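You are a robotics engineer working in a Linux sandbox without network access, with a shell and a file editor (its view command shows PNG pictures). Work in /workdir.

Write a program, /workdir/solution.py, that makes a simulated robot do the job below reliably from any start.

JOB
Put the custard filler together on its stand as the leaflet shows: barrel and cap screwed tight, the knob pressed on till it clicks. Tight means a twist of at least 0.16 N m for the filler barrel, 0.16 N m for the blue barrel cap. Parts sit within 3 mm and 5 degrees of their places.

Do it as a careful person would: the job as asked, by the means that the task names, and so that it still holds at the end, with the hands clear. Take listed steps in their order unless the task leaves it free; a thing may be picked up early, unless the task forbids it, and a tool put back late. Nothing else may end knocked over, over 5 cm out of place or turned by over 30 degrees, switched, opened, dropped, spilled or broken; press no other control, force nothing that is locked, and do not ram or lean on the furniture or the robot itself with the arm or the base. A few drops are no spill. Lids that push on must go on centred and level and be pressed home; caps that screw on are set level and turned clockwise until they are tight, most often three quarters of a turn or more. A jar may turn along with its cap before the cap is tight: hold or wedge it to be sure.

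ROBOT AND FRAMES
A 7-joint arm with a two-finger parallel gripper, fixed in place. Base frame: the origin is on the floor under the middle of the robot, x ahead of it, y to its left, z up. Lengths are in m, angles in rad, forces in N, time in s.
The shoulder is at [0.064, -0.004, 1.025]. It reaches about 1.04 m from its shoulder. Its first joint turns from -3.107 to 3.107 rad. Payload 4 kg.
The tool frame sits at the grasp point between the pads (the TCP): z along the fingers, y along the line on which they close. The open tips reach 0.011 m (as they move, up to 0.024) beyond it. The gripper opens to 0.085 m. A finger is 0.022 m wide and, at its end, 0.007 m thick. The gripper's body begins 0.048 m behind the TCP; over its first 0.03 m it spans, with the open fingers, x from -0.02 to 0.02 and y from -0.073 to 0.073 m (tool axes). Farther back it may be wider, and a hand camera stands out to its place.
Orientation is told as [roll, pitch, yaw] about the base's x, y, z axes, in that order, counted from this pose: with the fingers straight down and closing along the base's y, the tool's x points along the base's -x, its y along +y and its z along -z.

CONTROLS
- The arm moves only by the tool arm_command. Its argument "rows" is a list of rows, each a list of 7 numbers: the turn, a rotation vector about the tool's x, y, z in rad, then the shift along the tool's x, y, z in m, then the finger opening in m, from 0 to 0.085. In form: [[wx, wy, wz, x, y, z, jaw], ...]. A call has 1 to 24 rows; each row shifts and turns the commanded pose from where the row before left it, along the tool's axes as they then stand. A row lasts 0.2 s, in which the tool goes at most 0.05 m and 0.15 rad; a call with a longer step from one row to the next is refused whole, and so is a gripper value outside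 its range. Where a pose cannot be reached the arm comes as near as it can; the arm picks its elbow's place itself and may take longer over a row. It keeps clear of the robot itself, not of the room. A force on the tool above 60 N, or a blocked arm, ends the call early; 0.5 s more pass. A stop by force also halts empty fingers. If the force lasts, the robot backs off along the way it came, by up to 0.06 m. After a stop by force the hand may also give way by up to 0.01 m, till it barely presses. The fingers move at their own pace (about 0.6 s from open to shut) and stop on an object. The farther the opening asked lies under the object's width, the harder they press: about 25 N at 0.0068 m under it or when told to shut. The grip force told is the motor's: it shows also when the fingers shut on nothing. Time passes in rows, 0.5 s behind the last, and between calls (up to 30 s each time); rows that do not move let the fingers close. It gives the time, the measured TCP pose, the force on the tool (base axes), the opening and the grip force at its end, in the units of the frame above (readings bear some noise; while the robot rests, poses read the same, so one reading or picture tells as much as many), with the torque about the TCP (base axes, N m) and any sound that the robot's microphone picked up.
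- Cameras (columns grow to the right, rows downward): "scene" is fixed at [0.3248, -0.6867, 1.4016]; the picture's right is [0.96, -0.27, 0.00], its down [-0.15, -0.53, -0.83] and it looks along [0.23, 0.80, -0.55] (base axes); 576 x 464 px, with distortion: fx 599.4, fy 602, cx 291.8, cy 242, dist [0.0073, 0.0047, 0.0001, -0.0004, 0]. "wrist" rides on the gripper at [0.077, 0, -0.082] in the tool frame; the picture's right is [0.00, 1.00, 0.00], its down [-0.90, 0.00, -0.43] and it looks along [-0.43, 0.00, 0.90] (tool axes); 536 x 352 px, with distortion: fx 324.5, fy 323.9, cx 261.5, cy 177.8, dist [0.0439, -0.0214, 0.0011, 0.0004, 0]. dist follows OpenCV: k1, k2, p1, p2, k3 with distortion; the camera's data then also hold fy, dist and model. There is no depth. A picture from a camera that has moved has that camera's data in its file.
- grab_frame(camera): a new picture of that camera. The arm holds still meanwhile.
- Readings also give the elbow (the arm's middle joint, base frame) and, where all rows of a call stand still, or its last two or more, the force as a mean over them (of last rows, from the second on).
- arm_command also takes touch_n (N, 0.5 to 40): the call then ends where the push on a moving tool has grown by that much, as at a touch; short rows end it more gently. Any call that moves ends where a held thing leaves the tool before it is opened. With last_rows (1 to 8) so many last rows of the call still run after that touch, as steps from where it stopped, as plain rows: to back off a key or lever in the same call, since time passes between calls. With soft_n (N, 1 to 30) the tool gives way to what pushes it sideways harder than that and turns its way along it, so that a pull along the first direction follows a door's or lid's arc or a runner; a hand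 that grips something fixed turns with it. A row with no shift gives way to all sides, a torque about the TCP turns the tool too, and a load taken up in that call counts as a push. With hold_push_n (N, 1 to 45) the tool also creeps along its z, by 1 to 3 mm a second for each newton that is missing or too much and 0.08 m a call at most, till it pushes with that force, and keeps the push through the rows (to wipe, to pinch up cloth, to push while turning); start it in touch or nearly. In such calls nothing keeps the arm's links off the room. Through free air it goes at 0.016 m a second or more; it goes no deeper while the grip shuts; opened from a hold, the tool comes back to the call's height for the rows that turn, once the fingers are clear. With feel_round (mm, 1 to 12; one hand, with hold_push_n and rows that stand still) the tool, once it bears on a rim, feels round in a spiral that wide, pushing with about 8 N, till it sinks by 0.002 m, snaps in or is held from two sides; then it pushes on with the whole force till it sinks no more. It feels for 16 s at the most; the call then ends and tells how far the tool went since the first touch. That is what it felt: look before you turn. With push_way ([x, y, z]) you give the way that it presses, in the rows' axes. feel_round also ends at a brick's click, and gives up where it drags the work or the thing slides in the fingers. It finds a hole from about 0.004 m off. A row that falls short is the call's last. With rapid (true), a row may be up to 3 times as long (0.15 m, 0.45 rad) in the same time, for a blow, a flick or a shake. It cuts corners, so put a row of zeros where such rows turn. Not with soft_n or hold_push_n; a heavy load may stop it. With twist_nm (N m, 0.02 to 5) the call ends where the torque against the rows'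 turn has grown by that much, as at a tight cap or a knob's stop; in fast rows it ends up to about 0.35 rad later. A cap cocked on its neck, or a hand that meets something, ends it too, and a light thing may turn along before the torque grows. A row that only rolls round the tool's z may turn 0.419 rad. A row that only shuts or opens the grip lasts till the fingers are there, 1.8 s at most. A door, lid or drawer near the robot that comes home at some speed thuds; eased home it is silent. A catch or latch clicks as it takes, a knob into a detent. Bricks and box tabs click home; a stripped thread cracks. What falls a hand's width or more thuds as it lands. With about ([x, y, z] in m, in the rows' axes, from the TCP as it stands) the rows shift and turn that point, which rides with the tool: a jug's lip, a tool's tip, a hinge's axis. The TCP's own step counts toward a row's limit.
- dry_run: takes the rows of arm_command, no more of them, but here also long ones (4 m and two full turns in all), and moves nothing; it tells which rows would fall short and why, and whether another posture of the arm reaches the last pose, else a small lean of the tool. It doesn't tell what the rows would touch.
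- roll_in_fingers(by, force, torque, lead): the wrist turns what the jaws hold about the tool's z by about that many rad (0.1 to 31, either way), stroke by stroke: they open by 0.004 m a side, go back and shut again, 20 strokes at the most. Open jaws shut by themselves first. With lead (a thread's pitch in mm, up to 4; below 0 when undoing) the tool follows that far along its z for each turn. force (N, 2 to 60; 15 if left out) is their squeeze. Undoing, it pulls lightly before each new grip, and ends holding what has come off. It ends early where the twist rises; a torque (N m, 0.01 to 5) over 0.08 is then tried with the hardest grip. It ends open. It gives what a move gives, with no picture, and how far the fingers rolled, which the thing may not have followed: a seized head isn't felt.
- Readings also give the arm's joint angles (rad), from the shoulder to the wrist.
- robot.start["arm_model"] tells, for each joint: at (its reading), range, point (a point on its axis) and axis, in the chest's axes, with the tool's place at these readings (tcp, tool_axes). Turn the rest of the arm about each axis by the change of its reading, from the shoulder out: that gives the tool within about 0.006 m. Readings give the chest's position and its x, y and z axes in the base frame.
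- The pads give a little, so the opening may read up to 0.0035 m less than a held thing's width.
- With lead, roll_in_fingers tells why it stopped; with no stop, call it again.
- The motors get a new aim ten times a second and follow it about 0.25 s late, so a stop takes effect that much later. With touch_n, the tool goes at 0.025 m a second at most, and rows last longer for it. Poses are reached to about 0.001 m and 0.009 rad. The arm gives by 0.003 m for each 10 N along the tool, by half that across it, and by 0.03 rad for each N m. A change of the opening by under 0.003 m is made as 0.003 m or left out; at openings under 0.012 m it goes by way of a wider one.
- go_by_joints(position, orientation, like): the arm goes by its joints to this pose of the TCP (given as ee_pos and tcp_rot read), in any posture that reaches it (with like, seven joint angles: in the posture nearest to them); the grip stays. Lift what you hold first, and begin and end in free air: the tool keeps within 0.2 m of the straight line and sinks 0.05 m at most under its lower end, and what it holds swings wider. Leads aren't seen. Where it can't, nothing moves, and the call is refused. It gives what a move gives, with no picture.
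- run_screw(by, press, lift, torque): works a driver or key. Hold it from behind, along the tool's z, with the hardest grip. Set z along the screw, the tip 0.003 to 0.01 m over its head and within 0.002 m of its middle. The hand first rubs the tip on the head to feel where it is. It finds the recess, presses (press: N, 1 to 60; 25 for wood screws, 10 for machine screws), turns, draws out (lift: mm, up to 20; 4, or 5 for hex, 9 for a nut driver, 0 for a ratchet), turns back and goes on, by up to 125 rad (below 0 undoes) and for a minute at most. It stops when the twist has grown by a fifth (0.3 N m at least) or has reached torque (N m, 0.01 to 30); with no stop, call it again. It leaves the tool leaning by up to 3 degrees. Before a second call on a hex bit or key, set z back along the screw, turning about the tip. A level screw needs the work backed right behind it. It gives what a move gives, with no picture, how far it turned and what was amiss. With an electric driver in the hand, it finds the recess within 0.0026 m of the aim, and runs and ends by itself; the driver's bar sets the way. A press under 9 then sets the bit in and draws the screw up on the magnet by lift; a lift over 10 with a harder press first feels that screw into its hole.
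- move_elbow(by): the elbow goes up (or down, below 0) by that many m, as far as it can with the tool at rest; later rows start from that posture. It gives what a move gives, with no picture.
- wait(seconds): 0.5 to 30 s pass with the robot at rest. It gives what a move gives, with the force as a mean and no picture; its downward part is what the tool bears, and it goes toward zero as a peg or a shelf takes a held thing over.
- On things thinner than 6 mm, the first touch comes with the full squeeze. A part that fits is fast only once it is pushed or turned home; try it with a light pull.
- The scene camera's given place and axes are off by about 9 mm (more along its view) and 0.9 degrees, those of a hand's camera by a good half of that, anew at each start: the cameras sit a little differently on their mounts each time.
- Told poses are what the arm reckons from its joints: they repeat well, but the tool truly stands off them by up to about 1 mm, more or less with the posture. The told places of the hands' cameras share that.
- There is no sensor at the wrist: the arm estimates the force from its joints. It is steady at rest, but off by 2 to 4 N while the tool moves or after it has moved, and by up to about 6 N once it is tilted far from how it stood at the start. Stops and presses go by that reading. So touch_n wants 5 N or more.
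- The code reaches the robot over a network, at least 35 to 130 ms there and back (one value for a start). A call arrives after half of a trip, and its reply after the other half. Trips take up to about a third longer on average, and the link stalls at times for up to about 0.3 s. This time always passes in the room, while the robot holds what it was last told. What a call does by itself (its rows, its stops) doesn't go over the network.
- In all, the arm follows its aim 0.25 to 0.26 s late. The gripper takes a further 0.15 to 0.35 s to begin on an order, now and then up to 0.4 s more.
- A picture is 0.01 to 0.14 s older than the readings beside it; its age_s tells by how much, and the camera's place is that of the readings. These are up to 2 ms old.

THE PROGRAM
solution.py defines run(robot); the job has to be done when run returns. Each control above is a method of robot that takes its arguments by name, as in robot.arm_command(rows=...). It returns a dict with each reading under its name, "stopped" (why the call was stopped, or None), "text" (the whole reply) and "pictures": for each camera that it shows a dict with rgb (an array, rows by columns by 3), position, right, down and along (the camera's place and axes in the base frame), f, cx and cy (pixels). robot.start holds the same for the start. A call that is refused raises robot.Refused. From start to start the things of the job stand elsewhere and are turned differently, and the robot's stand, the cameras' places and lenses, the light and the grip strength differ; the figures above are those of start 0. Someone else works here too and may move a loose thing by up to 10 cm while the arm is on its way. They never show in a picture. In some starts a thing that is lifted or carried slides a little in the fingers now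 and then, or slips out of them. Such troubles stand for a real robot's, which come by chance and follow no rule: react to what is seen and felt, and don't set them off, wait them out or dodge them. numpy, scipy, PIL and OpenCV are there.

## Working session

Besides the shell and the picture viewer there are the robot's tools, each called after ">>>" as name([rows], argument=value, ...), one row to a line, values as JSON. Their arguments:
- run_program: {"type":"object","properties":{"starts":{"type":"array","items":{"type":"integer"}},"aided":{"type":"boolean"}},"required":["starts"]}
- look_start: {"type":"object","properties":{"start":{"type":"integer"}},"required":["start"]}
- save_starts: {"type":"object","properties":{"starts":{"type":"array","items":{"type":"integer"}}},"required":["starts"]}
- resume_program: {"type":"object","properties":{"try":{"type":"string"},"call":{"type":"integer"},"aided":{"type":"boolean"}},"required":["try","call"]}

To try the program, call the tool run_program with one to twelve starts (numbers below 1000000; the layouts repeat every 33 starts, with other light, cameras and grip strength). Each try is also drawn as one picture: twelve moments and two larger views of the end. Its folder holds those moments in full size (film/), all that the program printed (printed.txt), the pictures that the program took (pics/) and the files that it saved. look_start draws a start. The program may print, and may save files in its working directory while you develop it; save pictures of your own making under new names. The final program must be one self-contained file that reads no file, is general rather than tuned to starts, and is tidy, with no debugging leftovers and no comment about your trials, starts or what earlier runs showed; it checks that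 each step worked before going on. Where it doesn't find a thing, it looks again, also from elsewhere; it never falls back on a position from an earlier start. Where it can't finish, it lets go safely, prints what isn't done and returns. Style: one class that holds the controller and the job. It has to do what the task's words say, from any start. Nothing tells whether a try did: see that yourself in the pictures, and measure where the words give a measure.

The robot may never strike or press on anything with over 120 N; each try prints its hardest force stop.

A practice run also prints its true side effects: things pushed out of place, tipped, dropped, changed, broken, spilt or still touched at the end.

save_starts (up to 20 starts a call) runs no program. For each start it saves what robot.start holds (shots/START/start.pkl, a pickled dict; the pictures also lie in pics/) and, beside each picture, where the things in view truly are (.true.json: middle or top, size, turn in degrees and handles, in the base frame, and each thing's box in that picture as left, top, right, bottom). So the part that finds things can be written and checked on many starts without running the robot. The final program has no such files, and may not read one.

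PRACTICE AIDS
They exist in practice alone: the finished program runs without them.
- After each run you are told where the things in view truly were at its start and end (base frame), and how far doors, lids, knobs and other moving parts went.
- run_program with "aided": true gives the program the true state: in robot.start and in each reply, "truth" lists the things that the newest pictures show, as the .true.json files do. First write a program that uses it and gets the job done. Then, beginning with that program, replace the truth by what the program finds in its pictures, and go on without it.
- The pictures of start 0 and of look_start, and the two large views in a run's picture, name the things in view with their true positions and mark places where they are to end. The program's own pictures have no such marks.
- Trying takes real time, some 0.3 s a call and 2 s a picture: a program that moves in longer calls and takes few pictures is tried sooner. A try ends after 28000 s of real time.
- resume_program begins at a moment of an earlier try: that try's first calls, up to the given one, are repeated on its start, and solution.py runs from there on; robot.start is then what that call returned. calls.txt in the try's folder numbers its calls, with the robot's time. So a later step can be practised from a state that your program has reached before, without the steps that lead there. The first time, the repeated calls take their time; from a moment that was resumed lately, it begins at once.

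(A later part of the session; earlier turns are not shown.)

```bash
cd /workdir; cat src/b_geom.py src/c_vision.py
```

```text
# ---------------------------------------------------------------- geometry

def unit(v):
    v = np.asarray(v, float)
    return v / np.maximum(np.linalg.norm(v, axis=-1, keepdims=True), 1e-12)


def turn(vector):
    """Rotation matrix of a rotation vector."""
    return cv2.Rodrigues(np.asarray(vector, float))[0]


def turn_of(matrix):
    """Rotation vector of a rotation matrix."""
    return Rotation.from_matrix(matrix).as_rotvec()


def wrap(angle):
    return (angle + np.pi) % (2 * np.pi) - np.pi


def angle_between(a, b):
    return float(np.arctan2(np.linalg.norm(np.cross(a, b)), np.dot(a, b)))


def swing(a, b):
    """The shortest rotation vector that takes direction a to direction b."""
    axis = np.cross(a, b)
    if np.linalg.norm(axis) < 1e-9:
        axis = square_to(a)
    return unit(axis) * angle_between(a, b)


def square_to(axis):
    return unit(np.cross(axis, np.eye(3)[np.argmin(np.abs(axis))]))


def hand_down(heading, lean=0.0):
    """Fingers down, the camera's side toward the heading; a lean points them that way too."""
    return turn(UP * heading) @ np.diag([1.0, -1.0, -1.0]) @ turn([0, lean, 0])


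HOME = np.array([0.45, 0.0, 1.18]), hand_down(0)


def pose_to_see(target, distance, rotation):
    """The hand's pose, so turned, that has the target in the middle of the camera's picture."""
    return target - rotation @ (CAMERA_PLACE + distance * CAMERA_SIGHT), rotation


def swing_and_heading(pose):
    """Splits a hand's rotation, counting the heading so that the wrist joint need not wrap."""
    position, rotation = pose
    lean = swing(-UP, rotation[:, 2])
    side = turn(-lean) @ rotation[:, 0]
    outward = np.arctan2(position[1], position[0])
    return lean, outward + wrap(np.arctan2(side[1], side[0]) - outward)


def poses_between(start, goal, step, turn_step):
    (lean0, heading0), (lean1, heading1) = swing_and_heading(start), swing_and_heading(goal)
    shift = goal[0] - start[0]
    angle = np.linalg.norm(lean1 - lean0) + abs(heading1 - heading0)
    count = int(np.ceil(max(np.linalg.norm(shift) / step, angle / turn_step, 1)))
    return [(start[0] + u * shift,
             turn(lean0 + u * (lean1 - lean0)) @ hand_down(heading0 + u * (heading1 - heading0)))
            for u in np.arange(1, count + 1) / count]


def rows_through(start, poses, jaw):
    return [[*map(float, turn_of(r0.T @ r1)), *map(float, r0.T @ (p1 - p0)), float(jaw)]
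            for (p0, r0), (p1, r1) in zip([start] + poses, poses)]


def to_base(hand, part_pose):
    return hand[0] + hand[1] @ part_pose[0], hand[1] @ part_pose[1]


def to_hand(hand, part_pose):
    return hand[1].T @ (part_pose[0] - hand[0]), hand[1].T @ part_pose[1]


# ---------------------------------------------------------------- solids

@lru_cache(maxsize=None)
def shape(name):
    """A part's section, with maps over (height, radius) of signed distance and nearest paint."""
    corners = np.array([corner[:2] for corner in SECTIONS[name]]) * MM
    paints = np.array([PAINTS.index(corner[2]) for corner in SECTIONS[name]])
    radius, height = corners.max(0)
    cell, rim = 0.25 * MM, 0.01
    grid = np.stack(np.meshgrid(np.arange(0, radius + rim, cell),
                                np.arange(-rim, height + rim, cell)), -1)
    distances, inside = [], np.zeros(grid.shape[:2], bool)
    for a, b in zip(corners, np.roll(corners, -1, 0)):
        along = np.clip((grid - a) @ (b - a) / np.sum((b - a) ** 2), 0, 1)
        distance = np.linalg.norm(grid - a - along[..., None] * (b - a), axis=-1)
        distances.append(distance + (a[0] == b[0] == 0))
        if a[1] != b[1]:
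            crossing = a[0] + (grid[..., 1] - a[1]) * (b[0] - a[0]) / (b[1] - a[1])
            inside ^= ((a[1] > grid[..., 1]) != (b[1] > grid[..., 1])) & (grid[..., 0] < crossing)
    return SimpleNamespace(corners=corners, radius=radius, height=height, cell=cell, rim=rim,
                           distance=np.min(distances, 0) * np.where(inside, -1, 1),
                           paint=paints[np.argmin(distances, 0)], paints=paints)


def section_lookup(name, radius, height):
    """Signed distance to the part, and the paint there, at places in its own section."""
    s = shape(name)
    r = np.minimum(radius, s.radius + s.rim - 2 * s.cell)
    z = np.clip(height, -s.rim, s.height + s.rim - 2 * s.cell)
    index = ((z + s.rim) / s.cell + 0.5).astype(int), (r / s.cell + 0.5).astype(int)
    return s.distance[index] + np.hypot(radius - r, height - z), s.paint[index]


def part_distance(points, name, pose):
    offset = points - pose[0]
    height = offset @ pose[1]
    radius = np.sqrt(np.maximum(np.sum(offset ** 2, -1) - height ** 2, 0))
    return section_lookup(name, radius, height)[0]


def box_distance(points, box):
    low, high = np.array(box)
    beyond = np.abs(points - (low + high) / 2) - (high - low) / 2
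    return np.linalg.norm(np.maximum(beyond, 0), axis=-1) + np.minimum(beyond.max(-1), 0)


def middle(name, pose):
    return pose[0] + pose[1] * shape(name).height / 2


def part_points(name, pose, spacing=0.006):
    """Points all over a part's surface."""
    corners = shape(name).corners
    section = np.vstack([np.linspace(a, b, int(np.linalg.norm(b - a) / spacing) + 1, False)
                         for a, b in zip(corners, np.roll(corners, -1, 0))])
    x = square_to(pose[1])
    angles = np.linspace(0, 2 * np.pi, 20, False)[:, None]
    spokes = np.cos(angles) * x + np.sin(angles) * np.cross(pose[1], x)
    points = section[:, :1, None] * spokes + section[:, 1:, None] * pose[1]
    return pose[0] + points.reshape(-1, 3)


def tip_reach(opening):
    """How far the finger tips stand beyond the TCP; they swing on parallel links."""
    return np.sqrt(0.05715 ** 2 - (opening / 2 - 0.0049) ** 2) - 0.0325


def finger_boxes(opening):
    """The pad, back and links of both fingers, in the tool's axes."""
    y, tip = opening / 2, tip_reach(opening)
    boxes = [((-0.011, y, tip - 0.0375), (0.011, y + 0.007, tip)),
             ((-0.011, y + 0.007, tip - 0.022), (0.011, y + 0.013, tip - 0.007)),
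             ((-0.0135, y + 0.005, tip - 0.04), (0.0135, y + 0.019, tip - 0.022)),
             ((-0.0135, y + 0.003, tip - 0.052), (0.0135, y + 0.028, tip - 0.04))]
    for u in (0.0, 0.25, 0.5, 0.75):
        z = (tip - 0.04) * (1 - u) - 0.072 * u
        inner = (y + 0.001) * (1 - u) + 0.002 * u
        boxes.append(((-0.0195, inner, z - 0.012), (0.0195, max(y + 0.031, 0.052 * u + 0.02), z)))
    mirrored = [((lo[0], -hi[1], lo[2]), (hi[0], -lo[1], hi[2])) for lo, hi in boxes]
    return boxes + mirrored


@lru_cache(maxsize=None)
def hand_points(opening_mm):
    """Points all over the fingers, palm, camera and wrist, in the tool's axes."""
    body = [((-0.02, -0.03, -0.08), (0.02, 0.03, -0.048)),
            ((-0.02, -0.068, -0.09), (0.02, 0.068, -0.065)),
            ((0.066, -0.018, -0.125), (0.11, 0.018, -0.08)),
            ((0.04, -0.008, -0.13), (0.07, 0.008, -0.105)),
            ((-0.07, -0.022, -0.128), (-0.04, 0.022, -0.068)),
            ((0.04, -0.048, -0.2), (0.088, 0.048, -0.135))]
    clouds = []
    for boxes, spacing in ((finger_boxes(opening_mm * MM), 0.006), (body, 0.011)):
        for low, high in boxes:
            ticks = [np.linspace(a, b, int((b - a) / spacing) + 2) for a, b in zip(low, high)]
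            grid = np.stack(np.meshgrid(*ticks), -1).reshape(-1, 3)
            clouds.append(grid[box_distance(grid, (low, high)) > -1e-6])
    angles = np.linspace(0, 2 * np.pi, 20, False)
    for z in np.arange(-0.078, -0.38, -0.016):
        radius = np.interp(-z, [0.078, 0.094, 0.24, 0.27], [0.036, 0.047, 0.047, 0.062])
        clouds.append(np.c_[radius * np.cos(angles), radius * np.sin(angles), np.full(20, z)])
    points = np.vstack(clouds)
    return points[np.unique(np.round(points / 0.005), axis=0, return_index=True)[1]]


# ---------------------------------------------------------------- the arm's kinematics

def arm_chain(model, joints):
    """The tool's pose and its Jacobian at these joint angles."""
    rotation, shift = np.eye(3), model.origin
    points, axes = [], []
    for point, axis, angle in zip(model.points, model.axes, joints - model.at):
        points.append(shift + rotation @ point)
        axes.append(rotation @ axis)
        rotation = rotation @ turn(axis * angle)
        shift = points[-1] - rotation @ point
    tcp = shift + rotation @ model.tcp
    jacobian = np.hstack([np.cross(axes, tcp - np.array(points)), axes]).T
    return (tcp, rotation @ model.tool), jacobian


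def arm_posture(model, pose):
    """Elbow-up joint angles that reach the pose well inside their ranges, or None."""
    outward = np.arctan2(pose[0][1], pose[0][0])
    joints = np.array([outward, 0.6, 0, 1.4, 0, 1.1, swing_and_heading(pose)[1] - outward])
    low, high = model.range[:, 0] + 0.12, model.range[:, 1] - 0.12
    low[3] = 0.35
    for _ in range(30):
        (tcp, tool), jacobian = arm_chain(model, joints)
        error = np.r_[pose[0] - tcp, cv2.Rodrigues(pose[1] @ tool.T)[0].ravel()]
        if np.abs(error).max() < 0.001:
            return joints
        jacobian[:, 2] *= 0.3
        step = jacobian.T @ np.linalg.solve(jacobian @ jacobian.T + 1e-4 * np.eye(6), error)
        step[2] *= 0.3
        joints = np.clip(joints + step / max(1, np.abs(step).max() / 0.4), low, high)
    return None


# ---------------------------------------------------------------- pictures

def project(view, points):
    """Pixels and depths of points of the base frame."""
    local = (points - view.position) @ view.axes
    depth = np.maximum(local[..., 2:], 1e-3)
    return local[..., :2] / depth * view.focal + view.centre, local[..., 2]


def sample(image, pixels):
    """The image, interpolated at a two-dimensional array of pixels."""
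    return cv2.remap(image, pixels.astype(np.float32), None, cv2.INTER_LINEAR,
                     borderMode=cv2.BORDER_REPLICATE)


def on_picture(view, pixels, margin=4):
    size = np.array(view.rgb.shape[1::-1])
    return np.all((pixels > margin) & (pixels < size - 1 - margin), -1)


def find_edges(image, pixels, normals, reach):
    """Along each normal: the offset to the likeliest edge within reach, and its strength."""
    steps = np.arange(-reach - 1.5, reach + 1.75, 0.5)
    line = sample(image, pixels[:, None] + steps[:, None] * normals[:, None])
    slope = np.linalg.norm(line[:, 2:] - line[:, :-2], axis=-1)
    left, here, right = slope[:, :-2], slope[:, 1:-1], slope[:, 2:]
    steps = steps[2:-2]
    merit = (here >= left) * (here > right) * here / (here + 12) * np.exp(-(steps / reach) ** 2)
    best = np.arange(len(pixels)), merit.argmax(1)
    bend = np.minimum(left[best] - 2 * here[best] + right[best], -1e-6)
    offset = steps[best[1]] + 0.25 * np.clip((left[best] - right[best]) / bend, -1, 1)
    return offset, here[best] * (merit[best] > 0)


def edge_equations(view, points, tangents, pivot, reach):
    """How a small shift and turn of the points about the pivot moves their picture across
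    itself, how far it should move to meet the edges, and how clear these are (0 to 1).
    Close to the camera, several pixels count as one."""
    pixels, depth = project(view, points)
    zoom = np.maximum(0.125 / depth, 1)[:, None]
    along = unit(project(view, points + 1e-4 * tangents)[0] - pixels)
    normals = np.c_[-along[:, 1], along[:, 0]]
    offset, strength = find_edges(view.smooth, pixels, normals * zoom, reach)
    across = np.c_[normals * view.focal, -np.sum(normals * (pixels - view.centre), 1)]
    across = across / (zoom * depth[:, None]) @ view.axes.T
    return (np.c_[across, np.cross(points - pivot, across)], offset,
            strength ** 2 / (strength ** 2 + 5.0 ** 2))


def robust_step(matrix, offsets, weights, scale, stiffness):
    """Least squares that disregards outliers; the stiffness holds back what is poorly seen."""
    step = np.zeros(matrix.shape[1])
    for widen in (3, 2, 1, 1, 1):
        trust = weights / (1 + ((offsets - matrix @ step) / (scale * widen)) ** 2) ** 2
        step = np.linalg.solve(matrix.T @ (matrix * trust[:, None]) + np.diag(stiffness),
                               matrix.T @ (offsets * trust))
    return step


def line_points(lines, spacing):
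    """Points and tangents along straight lines, their ends left out."""
    points, tangents = [], []
    for a, b in np.array(lines, float):
        count = int(np.linalg.norm(b - a) / spacing) + 1
        points.append(a + (np.arange(count)[:, None] + 0.5) / count * (b - a))
        tangents.append(np.tile(unit(b - a), (count, 1)))
    return np.vstack(points), np.vstack(tangents)


def blot(mask, view, points):
    """Marks the pixels that a convex thing with these corners hides."""
    hull = cv2.convexHull(np.clip(project(view, points)[0], -3000, 3000).astype(np.int32))
    cv2.fillConvexPoly(mask, hull, 1)
    cv2.polylines(mask, [hull], True, 1, 7)


def matched_rays(views):
    """Rays to the same feature in two pictures: both pictures' numbers, both rays."""
    features = []
    for view in views:
        grey = cv2.createCLAHE(2.0, (6, 4)).apply(cv2.cvtColor(view.rgb, cv2.COLOR_RGB2GRAY))
        mask = np.full(grey.shape, 255, np.uint8)
        mask[210:, :160] = mask[210:, 360:] = 0
        sift = cv2.SIFT_create(1500, contrastThreshold=0.015, enable_precise_upscale=True)
        keys, looks = sift.detectAndCompute(grey, mask)
        flat = (np.array([key.pt for key in keys]) - view.centre) / view.focal
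        features.append((unit(np.c_[flat, np.ones(len(flat))]), looks))
    matches = np.array([
        (i, j, *features[i][0][best.queryIdx], *features[j][0][best.trainIdx])
        for i, j in itertools.combinations(range(len(views)), 2)
        for best, second in cv2.BFMatcher().knnMatch(features[i][1], features[j][1], k=2)
        if best.distance < 0.75 * second.distance])
    return matches[:, 0].astype(int), matches[:, 1].astype(int), matches[:, 2:5], matches[:, 5:]


def calibrate(views):
    """How the camera truly sits on its mount: a turn and a shift in its own axes.

    Rays to features seen from several poses have to meet, and the open fingers, which stand
    out in the mean of the pictures, have to show where they are.
    """
    first, second, rays_a, rays_b = matched_rays(views)
    axes = np.array([view.told_axes for view in views])
    places = np.array([view.told_position for view in views])

    def ray_misses(mount):
        turned, shifted = axes @ turn(mount[:3]), places + axes @ mount[3:]
        a = np.einsum("nij,nj->ni", turned[first], rays_a)
        b = np.einsum("nij,nj->ni", turned[second], rays_b)
        base = shifted[second] - shifted[first]
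        plane_a, plane_b, square = np.cross(base, a), np.cross(base, b), np.cross(a, b)
        miss = np.sum(plane_a * b, 1) / np.sqrt(np.sum(plane_a ** 2 + plane_b ** 2, 1))
        return miss * views[0].focal[0], np.sum(plane_b * square, 1) / np.sum(square ** 2, 1)

    mount = np.zeros(6)
    miss, distance = ray_misses(mount)
    near = (np.abs(miss) < 25) & (distance > 0.1) & (distance < 0.75)
    for scale in (4, 1, 0.4):
        mount = least_squares(lambda m: ray_misses(m)[0][near], mount, loss="cauchy",
                              f_scale=scale, x_scale=0.01).x
    if np.sum(np.abs(ray_misses(mount)[0][near]) < 1) < 80:
        return None

    seat_axes = Rotation.from_matrix([v.hand[1].T @ v.told_axes for v in views]).mean().as_matrix()
    seat = np.mean([v.hand[1].T @ (v.told_position - v.hand[0]) for v in views], 0)
    mean = np.mean([view.smooth for view in views], 0)
    half = np.mean([view.opening for view in views]) / 2
    points, tangents = line_points(
        [np.array(line) * [1, side, 1] for side in (-1, 1) for line in (
            [(-0.0106, half, 0.005), (-0.0106, half, -0.02)],
            [(-0.007, half, 0.011), (0.007, half, 0.011)],
            [(0.011, half + 0.0012, 0.0097), (0.011, half + 0.0032, 0.0097)])], 0.0005)

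    def camera(m):
        return SimpleNamespace(position=seat + seat_axes @ m[3:], axes=seat_axes @ turn(m[:3]),
                               focal=views[0].focal, centre=views[0].centre)

    for reach in (10, 4, 2):
        pixels = project(camera(mount), points)[0]
        along = unit(project(camera(mount), points + 1e-4 * tangents)[0] - pixels)
        normals = np.c_[-along[:, 1], along[:, 0]]
        offset, strength = find_edges(mean, pixels, normals, reach)
        seen = on_picture(views[0], pixels) & (strength > 8)

        def misses(m):
            moved = np.sum((project(camera(m), points)[0] - pixels) * normals, 1)
            return np.r_[0.3 * ray_misses(m)[0][near], (moved - offset)[seen] * 2 / reach]

        mount = least_squares(misses, mount, loss="cauchy", f_scale=0.3, x_scale=0.01).x
    return mount
```

```bash
cd /workdir; cat src/d_fit.py
```

```text
# ---------------------------------------------------------------- finding parts

def outline(name, pose, eye, spacing):
    """Points and tangents of the part's edges and limbs that the part itself leaves in sight."""
    corners, (foot, axis) = shape(name).corners, pose
    eye_height = (eye - foot) @ axis
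    outward = eye - foot - eye_height * axis
    eye_radius = np.linalg.norm(outward)
    x = outward / eye_radius if eye_radius > 1e-6 else square_to(axis)
    y = np.cross(axis, x)
    points, tangents, limbs = [], [], []
    for (r0, z0), (r1, z1) in zip(corners, np.roll(corners, -1, 0)):
        if r0 > 0:
            angles = np.linspace(0, 2 * np.pi, 2 * int(np.pi * r0 / spacing + 2), False)[:, None]
            points.append(foot + z0 * axis + r0 * (np.cos(angles) * x + np.sin(angles) * y))
            tangents.append(np.cos(angles) * y - np.sin(angles) * x)
        if z1 > z0:
            cosine = (r0 + (r1 - r0) / (z1 - z0) * (eye_height - z0)) / max(eye_radius, 1e-6)
            if abs(cosine) < 1:
                for side in (-1, 1):
                    spoke = cosine * x + side * np.sqrt(1 - cosine ** 2) * y
                    limbs.append((foot + z0 * axis + r0 * spoke, foot + z1 * axis + r1 * spoke))
    if limbs:
        limb_points, limb_tangents = line_points(limbs, spacing)
        points.append(limb_points)
        tangents.append(limb_tangents)
    points, tangents = np.vstack(points), np.vstack(tangents)
    rays = rays_toward(eye, points, 0.001, 0.07)
    visible = np.flatnonzero(part_distance(rays, name, pose).min(1) > -0.25 * MM)
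    cells = np.round(unit(points[visible] - eye) * np.linalg.norm(foot - eye) / spacing)
    apart = visible[np.sort(np.unique(cells @ [1e8, 1e4, 1], return_index=True)[1])]
    return points[apart], tangents[apart]


def rays_toward(eye, points, step, length):
    return points[:, None] + unit(eye - points)[:, None] * np.arange(step, length, step)[:, None]


def in_sight(view, points, others):
    """Which points are on the picture and hidden by neither the fingers nor the other parts."""
    seen = on_picture(view, project(view, points)[0])
    rays = rays_toward(view.position, points, 0.003, 0.13)
    for name, pose in others.items():
        near = np.linalg.norm(rays - middle(name, pose), axis=-1) < shape(name).height / 2 + 0.03
        hit = np.zeros(near.shape, bool)
        hit[near] = part_distance(rays[near], name, pose) < 0.001
        seen &= ~hit.any(1)
    if np.linalg.norm(points.mean(0) - view.hand[0]) > 0.12:
        return seen & (sample(view.fingers, project(view, points[None])[0])[0] == 0)
    rays = (rays - view.hand[0]) @ view.hand[1]
    rays[..., 1] = np.abs(rays[..., 1])
    for box in finger_boxes(view.opening)[:8]:
        seen &= box_distance(rays, box).min(1) > 0.0012
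    return seen


def fit_part(name, pose, views, others, reaches, ways=None):
    """Draws a pose onto the edges in the pictures; gives it with the share of edges that fit.

    With ways, the part only shifts along these directions, and does not tilt.
    """
    support = 0.0
    free = np.eye(6) if ways is None else np.hstack([ways, np.zeros_like(ways)])
    stiffness = np.repeat([0.002, 0.1], 3)[:len(free)] ** -2
    for reach in reaches:
        pivot, blocks = middle(name, pose), []
        for view in views:
            spacing = max(0.0012, 3 * np.linalg.norm(pivot - view.position) / view.focal[0])
            points, tangents = outline(name, pose, view.position, spacing)
            seen = in_sight(view, points, others)
            if seen.sum() > 10:
                blocks.append(edge_equations(view, points[seen], tangents[seen], pivot, reach))
        if not blocks:
            return pose, 0.0
        matrix, offsets, weights = (np.concatenate(block) for block in zip(*blocks))
        step = robust_step(matrix @ free.T, offsets, weights, 0.25 + 0.2 * reach, stiffness) @ free
        axis = unit(turn(step[3:]) @ pose[1])
        pose = pivot + step[:3] - axis * shape(name).height / 2, axis
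        support = np.sum(weights * (np.abs(offsets - matrix @ step) < 0.8)) / (len(weights) + 15)
    return pose, float(support)


def ramp(value, zero, one):
    return np.clip((value - zero) / (one - zero), 0, 1)


def board_pixels(rgb):
    """Where the picture shows the yellow of the board."""
    red, green, blue = cv2.split(cv2.blur(rgb.astype(np.float32), (3, 3)) + 1)
    return (blue < 0.54 * green) & (red < 1.27 * green) & (red > 0.95 * green) & (green > 60)


def paint_maps(view, yellow):
    """For each paint, how well each pixel matches it. The board's yellow is the reference."""
    board = view.rgb[board_pixels(view.rgb)]
    exposure = np.median(board[:, 1]) / yellow[1] if len(board) > 8000 else 1.0
    colour = cv2.GaussianBlur(view.rgb.astype(np.float32), (0, 0), 0.8) + 2
    red, light, blue = cv2.split(np.log(colour / (yellow * exposure)).astype(np.float32))
    warm, cool = red - light, blue - light
    plain = ramp(warm, -0.32, -0.22) * ramp(warm, 0.15, 0.06)
    grey = plain * ramp(cool, 0.35, 0.6)
    return np.stack([
        np.zeros_like(warm),
        ramp(warm - 0.3 * cool, 0.1, 0.27) * ramp(warm, 0.55, 0.42) * ramp(cool, 0.3, 0.1),
        ramp(warm, -0.2, -0.45) * ramp(cool, 0.85, 0.65),
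        ramp(warm, -0.2, -0.4) * ramp(cool, 0.8, 1.0),
        ramp(warm, 0.35, 0.65) * ramp(cool, -0.6, -0.3),
        np.maximum(grey * ramp(light, -0.35, -0.7) * (0.35 + 0.65 * ramp(-light - 3 * warm, 1.05, 1.45)),
                   plain * ramp(light, -0.75, -1.05) * ramp(cool, 0.7, 0.55)),
        grey * ramp(light, -0.65, -0.3)], -1).astype(np.float16)


@lru_cache(maxsize=None)
def templates(name):
    """For each angle of view: outline points, a step across the outline, the paints both sides."""
    pose, found = (np.zeros(3), UP), []
    for polar in np.radians(np.arange(0, 181, 5)):
        eye = middle(name, pose) + 0.3 * np.array([np.sin(polar) + 1e-3, 0, np.cos(polar)])
        points, tangents = outline(name, pose, eye, 0.001)
        chosen = np.linspace(0, len(points) - 1, 72).astype(int)
        points, sight = points[chosen], unit(points[chosen] - eye)
        across = unit(np.cross(tangents[chosen], sight))
        paints = []
        for side in (1, -1):
            rays = ((points + side * 0.0012 * across)[:, None]
                    + sight[:, None] * np.arange(-0.12, 0.12, 0.0005)[:, None])
            distance, paint = section_lookup(name, np.hypot(rays[..., 0], rays[..., 1]), rays[..., 2])
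            first = np.argmax(distance < 0, 1)
            paints.append(paint[np.arange(72), first] * (distance.min(1) < 0))
        found.append((points, across, *paints))
    return [np.array(column) for column in zip(*found)]


def score_poses(name, feet, axes, views, width):
    """How well the outline of each pose, looked at this far to both sides, meets the pictures."""
    total, count = 0.0, 0.0
    for view in views:
        to_eye = unit(view.position - feet - axes * shape(name).height / 2)
        cosine = np.sum(to_eye * axes, 1)
        x = unit(to_eye - cosine[:, None] * axes)
        frames = np.stack([x, np.cross(axes, x), axes], 1)
        which = np.round(np.degrees(np.arccos(np.clip(cosine, -1, 1))) / 5).astype(int)
        points, across, paint_a, paint_b = (column[which] for column in templates(name))
        pixels = project(view, feet[:, None] + np.hstack(
            [points + width * across, points - width * across]) @ frames)[0]
        seen = on_picture(view, pixels, 1) & (sample(view.fingers, pixels) == 0)
        index = np.where(seen[..., None], pixels + 0.5, 0).astype(int) @ [1, view.rgb.shape[1]]
        (a, b), seen = np.hsplit(index, 2), np.logical_and(*np.hsplit(seen, 2))
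        paints, colours = view.paints.reshape(-1, len(PAINTS)), view.smooth.reshape(-1, 3)
        contrast = np.abs(colours[a] - colours[b]).sum(-1)
        contrast = contrast / (contrast + 25)
        own_a, own_b = np.float32(paints[a, paint_a]), np.float32(paints[b, paint_b])
        border = own_a - paints[b, paint_a] + own_b - paints[a, paint_b]
        border = border / np.where(paint_a * paint_b > 0, 2, 1) * (0.6 + 0.4 * contrast)
        merit = np.where(paint_a == paint_b, (own_a + own_b) / 2 * (0.25 + contrast), border)
        total += np.sum((merit + 0.3 * contrast) * seen, 1)
        count += np.sum(0.15 + 0.85 * seen, 1)
    return total / (count + 10)


def lowest_height(name, feet, axes):
    """How low each pose reaches. The piston's rod, which may overhang the table, is left out."""
    radius, height = shape(name).corners[shape(name).corners[:, 1] < 0.1].T
    level = np.hypot(axes[:, :1], axes[:, 1:2])
    return feet[:, 2] + np.min(axes[:, 2:] * height - level * radius, 1)


def best_unlike(feet, axes, scores, count):
    """The numbers of the best poses, leaving out those that are much like a better one."""
    chosen, free = [], np.ones(len(feet), bool)
    while len(chosen) < count and free.any():
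        best = np.argmax(np.where(free, scores, -9))
        chosen.append(best)
        free &= (axes @ axes[best] < 0.975) | (np.linalg.norm(feet - feet[best], axis=1) > 0.008)
    return chosen


def jostled(name, feet, axes, children, spread, rng):
    """Each pose, followed by others that are shifted and tipped at random by about the spread."""
    count, height = len(feet) * children, shape(name).height
    size = spread * rng.uniform(0.2, 1.2, (count, 1)) * (np.arange(count) % children > 0)[:, None]
    pivot = height * np.clip(rng.uniform(-0.2, 1.1, (count, 1)), 0.05, 1)
    feet, axes = np.repeat(feet, children, 0), np.repeat(axes, children, 0)
    turned = unit(axes + size * rng.normal(size=(count, 3)) / np.clip(0.5 * height, 0.02, 0.04))
    return feet + pivot * (axes - turned) + 0.8 * size * rng.normal(size=(count, 3)), turned


def evolve_poses(name, feet, axes, views, prior, rng):
    """Improves the best of many guesses by random trials; gives a few scores with their poses."""
    for width, keep, children, spread in (
            (0.004, 48, 12, 0.005), (0.004, 40, 14, 0.004), (0.003, 24, 20, 0.003),
            (0.002, 16, 24, 0.002), (0.002, 10, 32, 0.0015), (0.0013, 8, 32, 0.001),
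            (0.0013, 8, 32, 0.0006)):
        scores = score_poses(name, feet, axes, views, width) + prior(feet, axes)
        chosen = best_unlike(feet, axes, scores, keep)
        feet, axes = jostled(name, feet[chosen], axes[chosen], children, spread, rng)
    scores = score_poses(name, feet, axes, views, 0.0013) + prior(feet, axes)
    return [(scores[k], (feet[k], axes[k])) for k in best_unlike(feet, axes, scores, 4)]


def score_fit(name, pose, support, views, prior):
    """One score for a pose, of how its paints and its edges fit and how likely it is."""
    feet, axes = pose[0][None], pose[1][None]
    return 0.55 * (score_poses(name, feet, axes, views, 0.0013) + prior(feet, axes))[0] + 0.45 * support


def best_fit(name, candidates, others):
    """Draws (pose, pictures, prior) candidates onto the edges; gives the best pose and its score."""
    best = None, 0.0
    for pose, views, prior in candidates:
        pose, support = fit_part(name, pose, views, others, (3, 2.5, 2, 1.5))
        score = score_fit(name, pose, support, views, prior)
        if score > best[1]:
            best = pose, score
    return best


def guess_poses(name, place, floors, rng, count=1500):
    """Poses in which the part would stand, lean or lie around this place, on these heights."""
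    polar = np.abs(np.choose(rng.choice(5, count, p=[0.1, 0.2, 0.35, 0.25, 0.1]), [
        np.zeros(count), rng.uniform(0.1, 0.55, count), rng.normal(PARTS[name].lying, 0.04, count),
        rng.normal(1.57, 0.25, count), rng.normal(np.pi, 0.2, count)]))
    heading = rng.uniform(-np.pi, np.pi, count)
    axes = np.c_[np.sin(polar) * np.cos(heading), np.sin(polar) * np.sin(heading), np.cos(polar)]
    s = shape(name)
    bulk = np.max((s.distance < 0) * np.arange(s.distance.shape[1]), 1) ** 2
    heights = rng.choice(len(bulk), (count, 1), p=bulk / bulk.sum()) * s.cell - s.rim
    feet = place - axes * heights + rng.normal(0, 0.004, (count, 3))
    feet[:, 2] += rng.choice(floors, count) - lowest_height(name, feet, axes)
    return feet, axes


def paint_peaks(name, views, grid, allowed, heights, count):
    """The places of a level grid, 4 mm apart, where the pictures agree on the part's paint."""
    paint = np.bincount(shape(name).paints).argmax()
    best = np.full(grid.shape[:2], -1.0)
    for height in heights:
        total, seen = 0.0, 0.0
        for view in views:
            pixels = project(view, grid + UP * height)[0]
            sees = on_picture(view, pixels) & (sample(view.fingers, pixels) == 0)
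            total += sees * sample(np.float32(view.paints[..., paint]), pixels)
            seen += sees
        vote = total / (seen + 0.3)
        best = np.maximum(best, cv2.GaussianBlur(vote, (0, 0), shape(name).radius / 0.01)
                          - 0.8 * cv2.GaussianBlur(vote, (0, 0), 11))
    best[~allowed] = -1
    places = []
    while len(places) < count and best.max() > 0.06:
        places.append(grid.reshape(-1, 3)[best.argmax()])
        best[np.linalg.norm(grid - places[-1], axis=-1) < 0.035] = -1
    return places


def find_rectangle(views, around, reach, half, yellow):
    """The frame of a rectangle on the table that is yellow, or not, unlike what surrounds it,
    and how well it fits (up to 1)."""
    cell = 0.004
    ticks = np.arange(-reach, reach, cell)
    flat = np.stack(np.meshgrid(ticks, ticks, [BOARD_TOP]), -1)[:, :, 0]
    grid = around[0] + flat @ around[1].T
    votes, seen = 0.0, 0.0
    for view in views:
        pixels, depth = project(view, grid)
        sees = on_picture(view, pixels) & (depth > 0) & (sample(view.fingers, pixels) == 0)
        votes += sees * sample(board_pixels(view.rgb).astype(np.float32), pixels)
        seen += sees
    evidence = np.where(votes > 0.25 * seen, 1, -1) * (seen > 0) * (1 if yellow else -1)
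    inner = 2 * np.round(np.array(half) / cell - 0.5).astype(int) + 1
    outer, best = inner + 10, (-np.inf,)
    for yaw in np.radians(np.arange(-90, 90, 1.0)):
        warp = cv2.getRotationMatrix2D((reach / cell, reach / cell), np.degrees(yaw), 1)
        turned = cv2.warpAffine(evidence.astype(np.float32), warp, evidence.shape)
        inside, both = (cv2.boxFilter(turned, -1, tuple(size.tolist()), normalize=False,
                                      borderType=cv2.BORDER_CONSTANT) for size in (inner, outer))
        fit = (inside / inner.prod() - (both - inside) / (outer.prod() - inner.prod())) / 2
        if fit.max() > best[0]:
            rotation = around[1] @ turn(UP * yaw)
            origin = around[0] + rotation @ (flat.reshape(-1, 3)[fit.argmax()] * [1, 1, 0])
            best = fit.max(), (origin, rotation)
    return best[1], best[0]


# ---------------------------------------------------------------- grips

@lru_cache(maxsize=None)
def grips(name):
    """Ways to hold a part: its pose in the hand, the hand's lean on it, and a cost."""
    part, found = PARTS[name], []
    low, high = part.band
    tip = tip_reach(part.width)
    stations = np.linspace(low + 0.012, high - 0.012, 4) if high > 0.05 else [(low + high) / 2]
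    leans = np.radians([8, 16, 24, 35, 45, 55, 65, 78, 90, 105, 120, 135])
    for lean, station, depth in itertools.product(
            np.r_[0, leans, -leans], stations, np.array([0, 1.5, 3.5, 6, 9, 13, 18]) * MM):
        axis = np.array([np.sin(lean), 0, -np.cos(lean)])
        foot = np.array([0, 0, tip - depth]) - station * axis
        line = foot + np.arange(low, high, 0.0005)[:, None] * axis
        on_pad = np.min([0.011 - np.abs(line[:, 0]), tip - line[:, 2], line[:, 2] - tip + 0.03], 0)
        contact = np.sum(ramp(on_pad, 0, 0.003)) * 0.0005
        if contact > 0.003 and on_pad.max() > 0.004:
            cost = 0.007 / contact + 0.3 * (lean < 0) + 0.03 * abs(line[:, 2].min() - tip) / 0.03
            found.append(SimpleNamespace(pose=(foot, axis), lean=abs(lean), cost=cost))
    return found


def hands_on(grip, pose):
    """The poses of the hand, all round the part's axis, that hold it so: places and rotations."""
    axis = pose[1]
    level = unit(np.cross(UP, axis)) if abs(axis[2]) < 0.9995 else unit(np.cross(axis, [1, 0, 0]))
    angles = np.linspace(0, 2 * np.pi, 36, False)[:, None]
    sides = np.cos(angles) * level + np.sin(angles) * np.cross(axis, level)
    there = np.stack([np.tile(axis, (36, 1)), sides, np.cross(axis, sides)], -1)
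    side = unit([0, 1, 0] - grip[1][1] * grip[1])
    rotations = there @ np.array([grip[1], side, np.cross(grip[1], side)])
    return pose[0] - rotations @ grip[0], rotations


def awkwardness(positions, rotations):
    """A cost for each pose of the hand; infinite where it is surely out of the question."""
    tilt = np.arccos(np.clip(-rotations[:, 2, 2], -1, 1))
    wrists = positions - 0.311 * rotations[:, :, 2]
    stretch = np.linalg.norm(wrists - [0.064, 0, 1.025], axis=1)
    inward = -np.sum(unit(positions[:, :2]) * rotations[:, :2, 0], 1)
    cost = (1.2 * tilt ** 2 + 2 * rotations[:, 2, 1] ** 2 + 0.5 * ramp(inward, 0.3, 1)
            + 0.6 * ramp(stretch, 0.68, 0.73))
    return np.where((tilt < 1.25) & (stretch < 0.73), cost, np.inf)


def way_up(rotation):
    """The steepest direction in which open fingers slide off what is between them."""
    return unit(UP - rotation[2, 1] * rotation[:, 1])


def shifted(pose, shift):
    return pose[0] + shift, pose[1]


def from_frame(frame, points):
    return frame[0] + np.asarray(points) @ frame[1].T


def in_frame(frame, points):
    return (points - frame[0]) @ frame[1]
```

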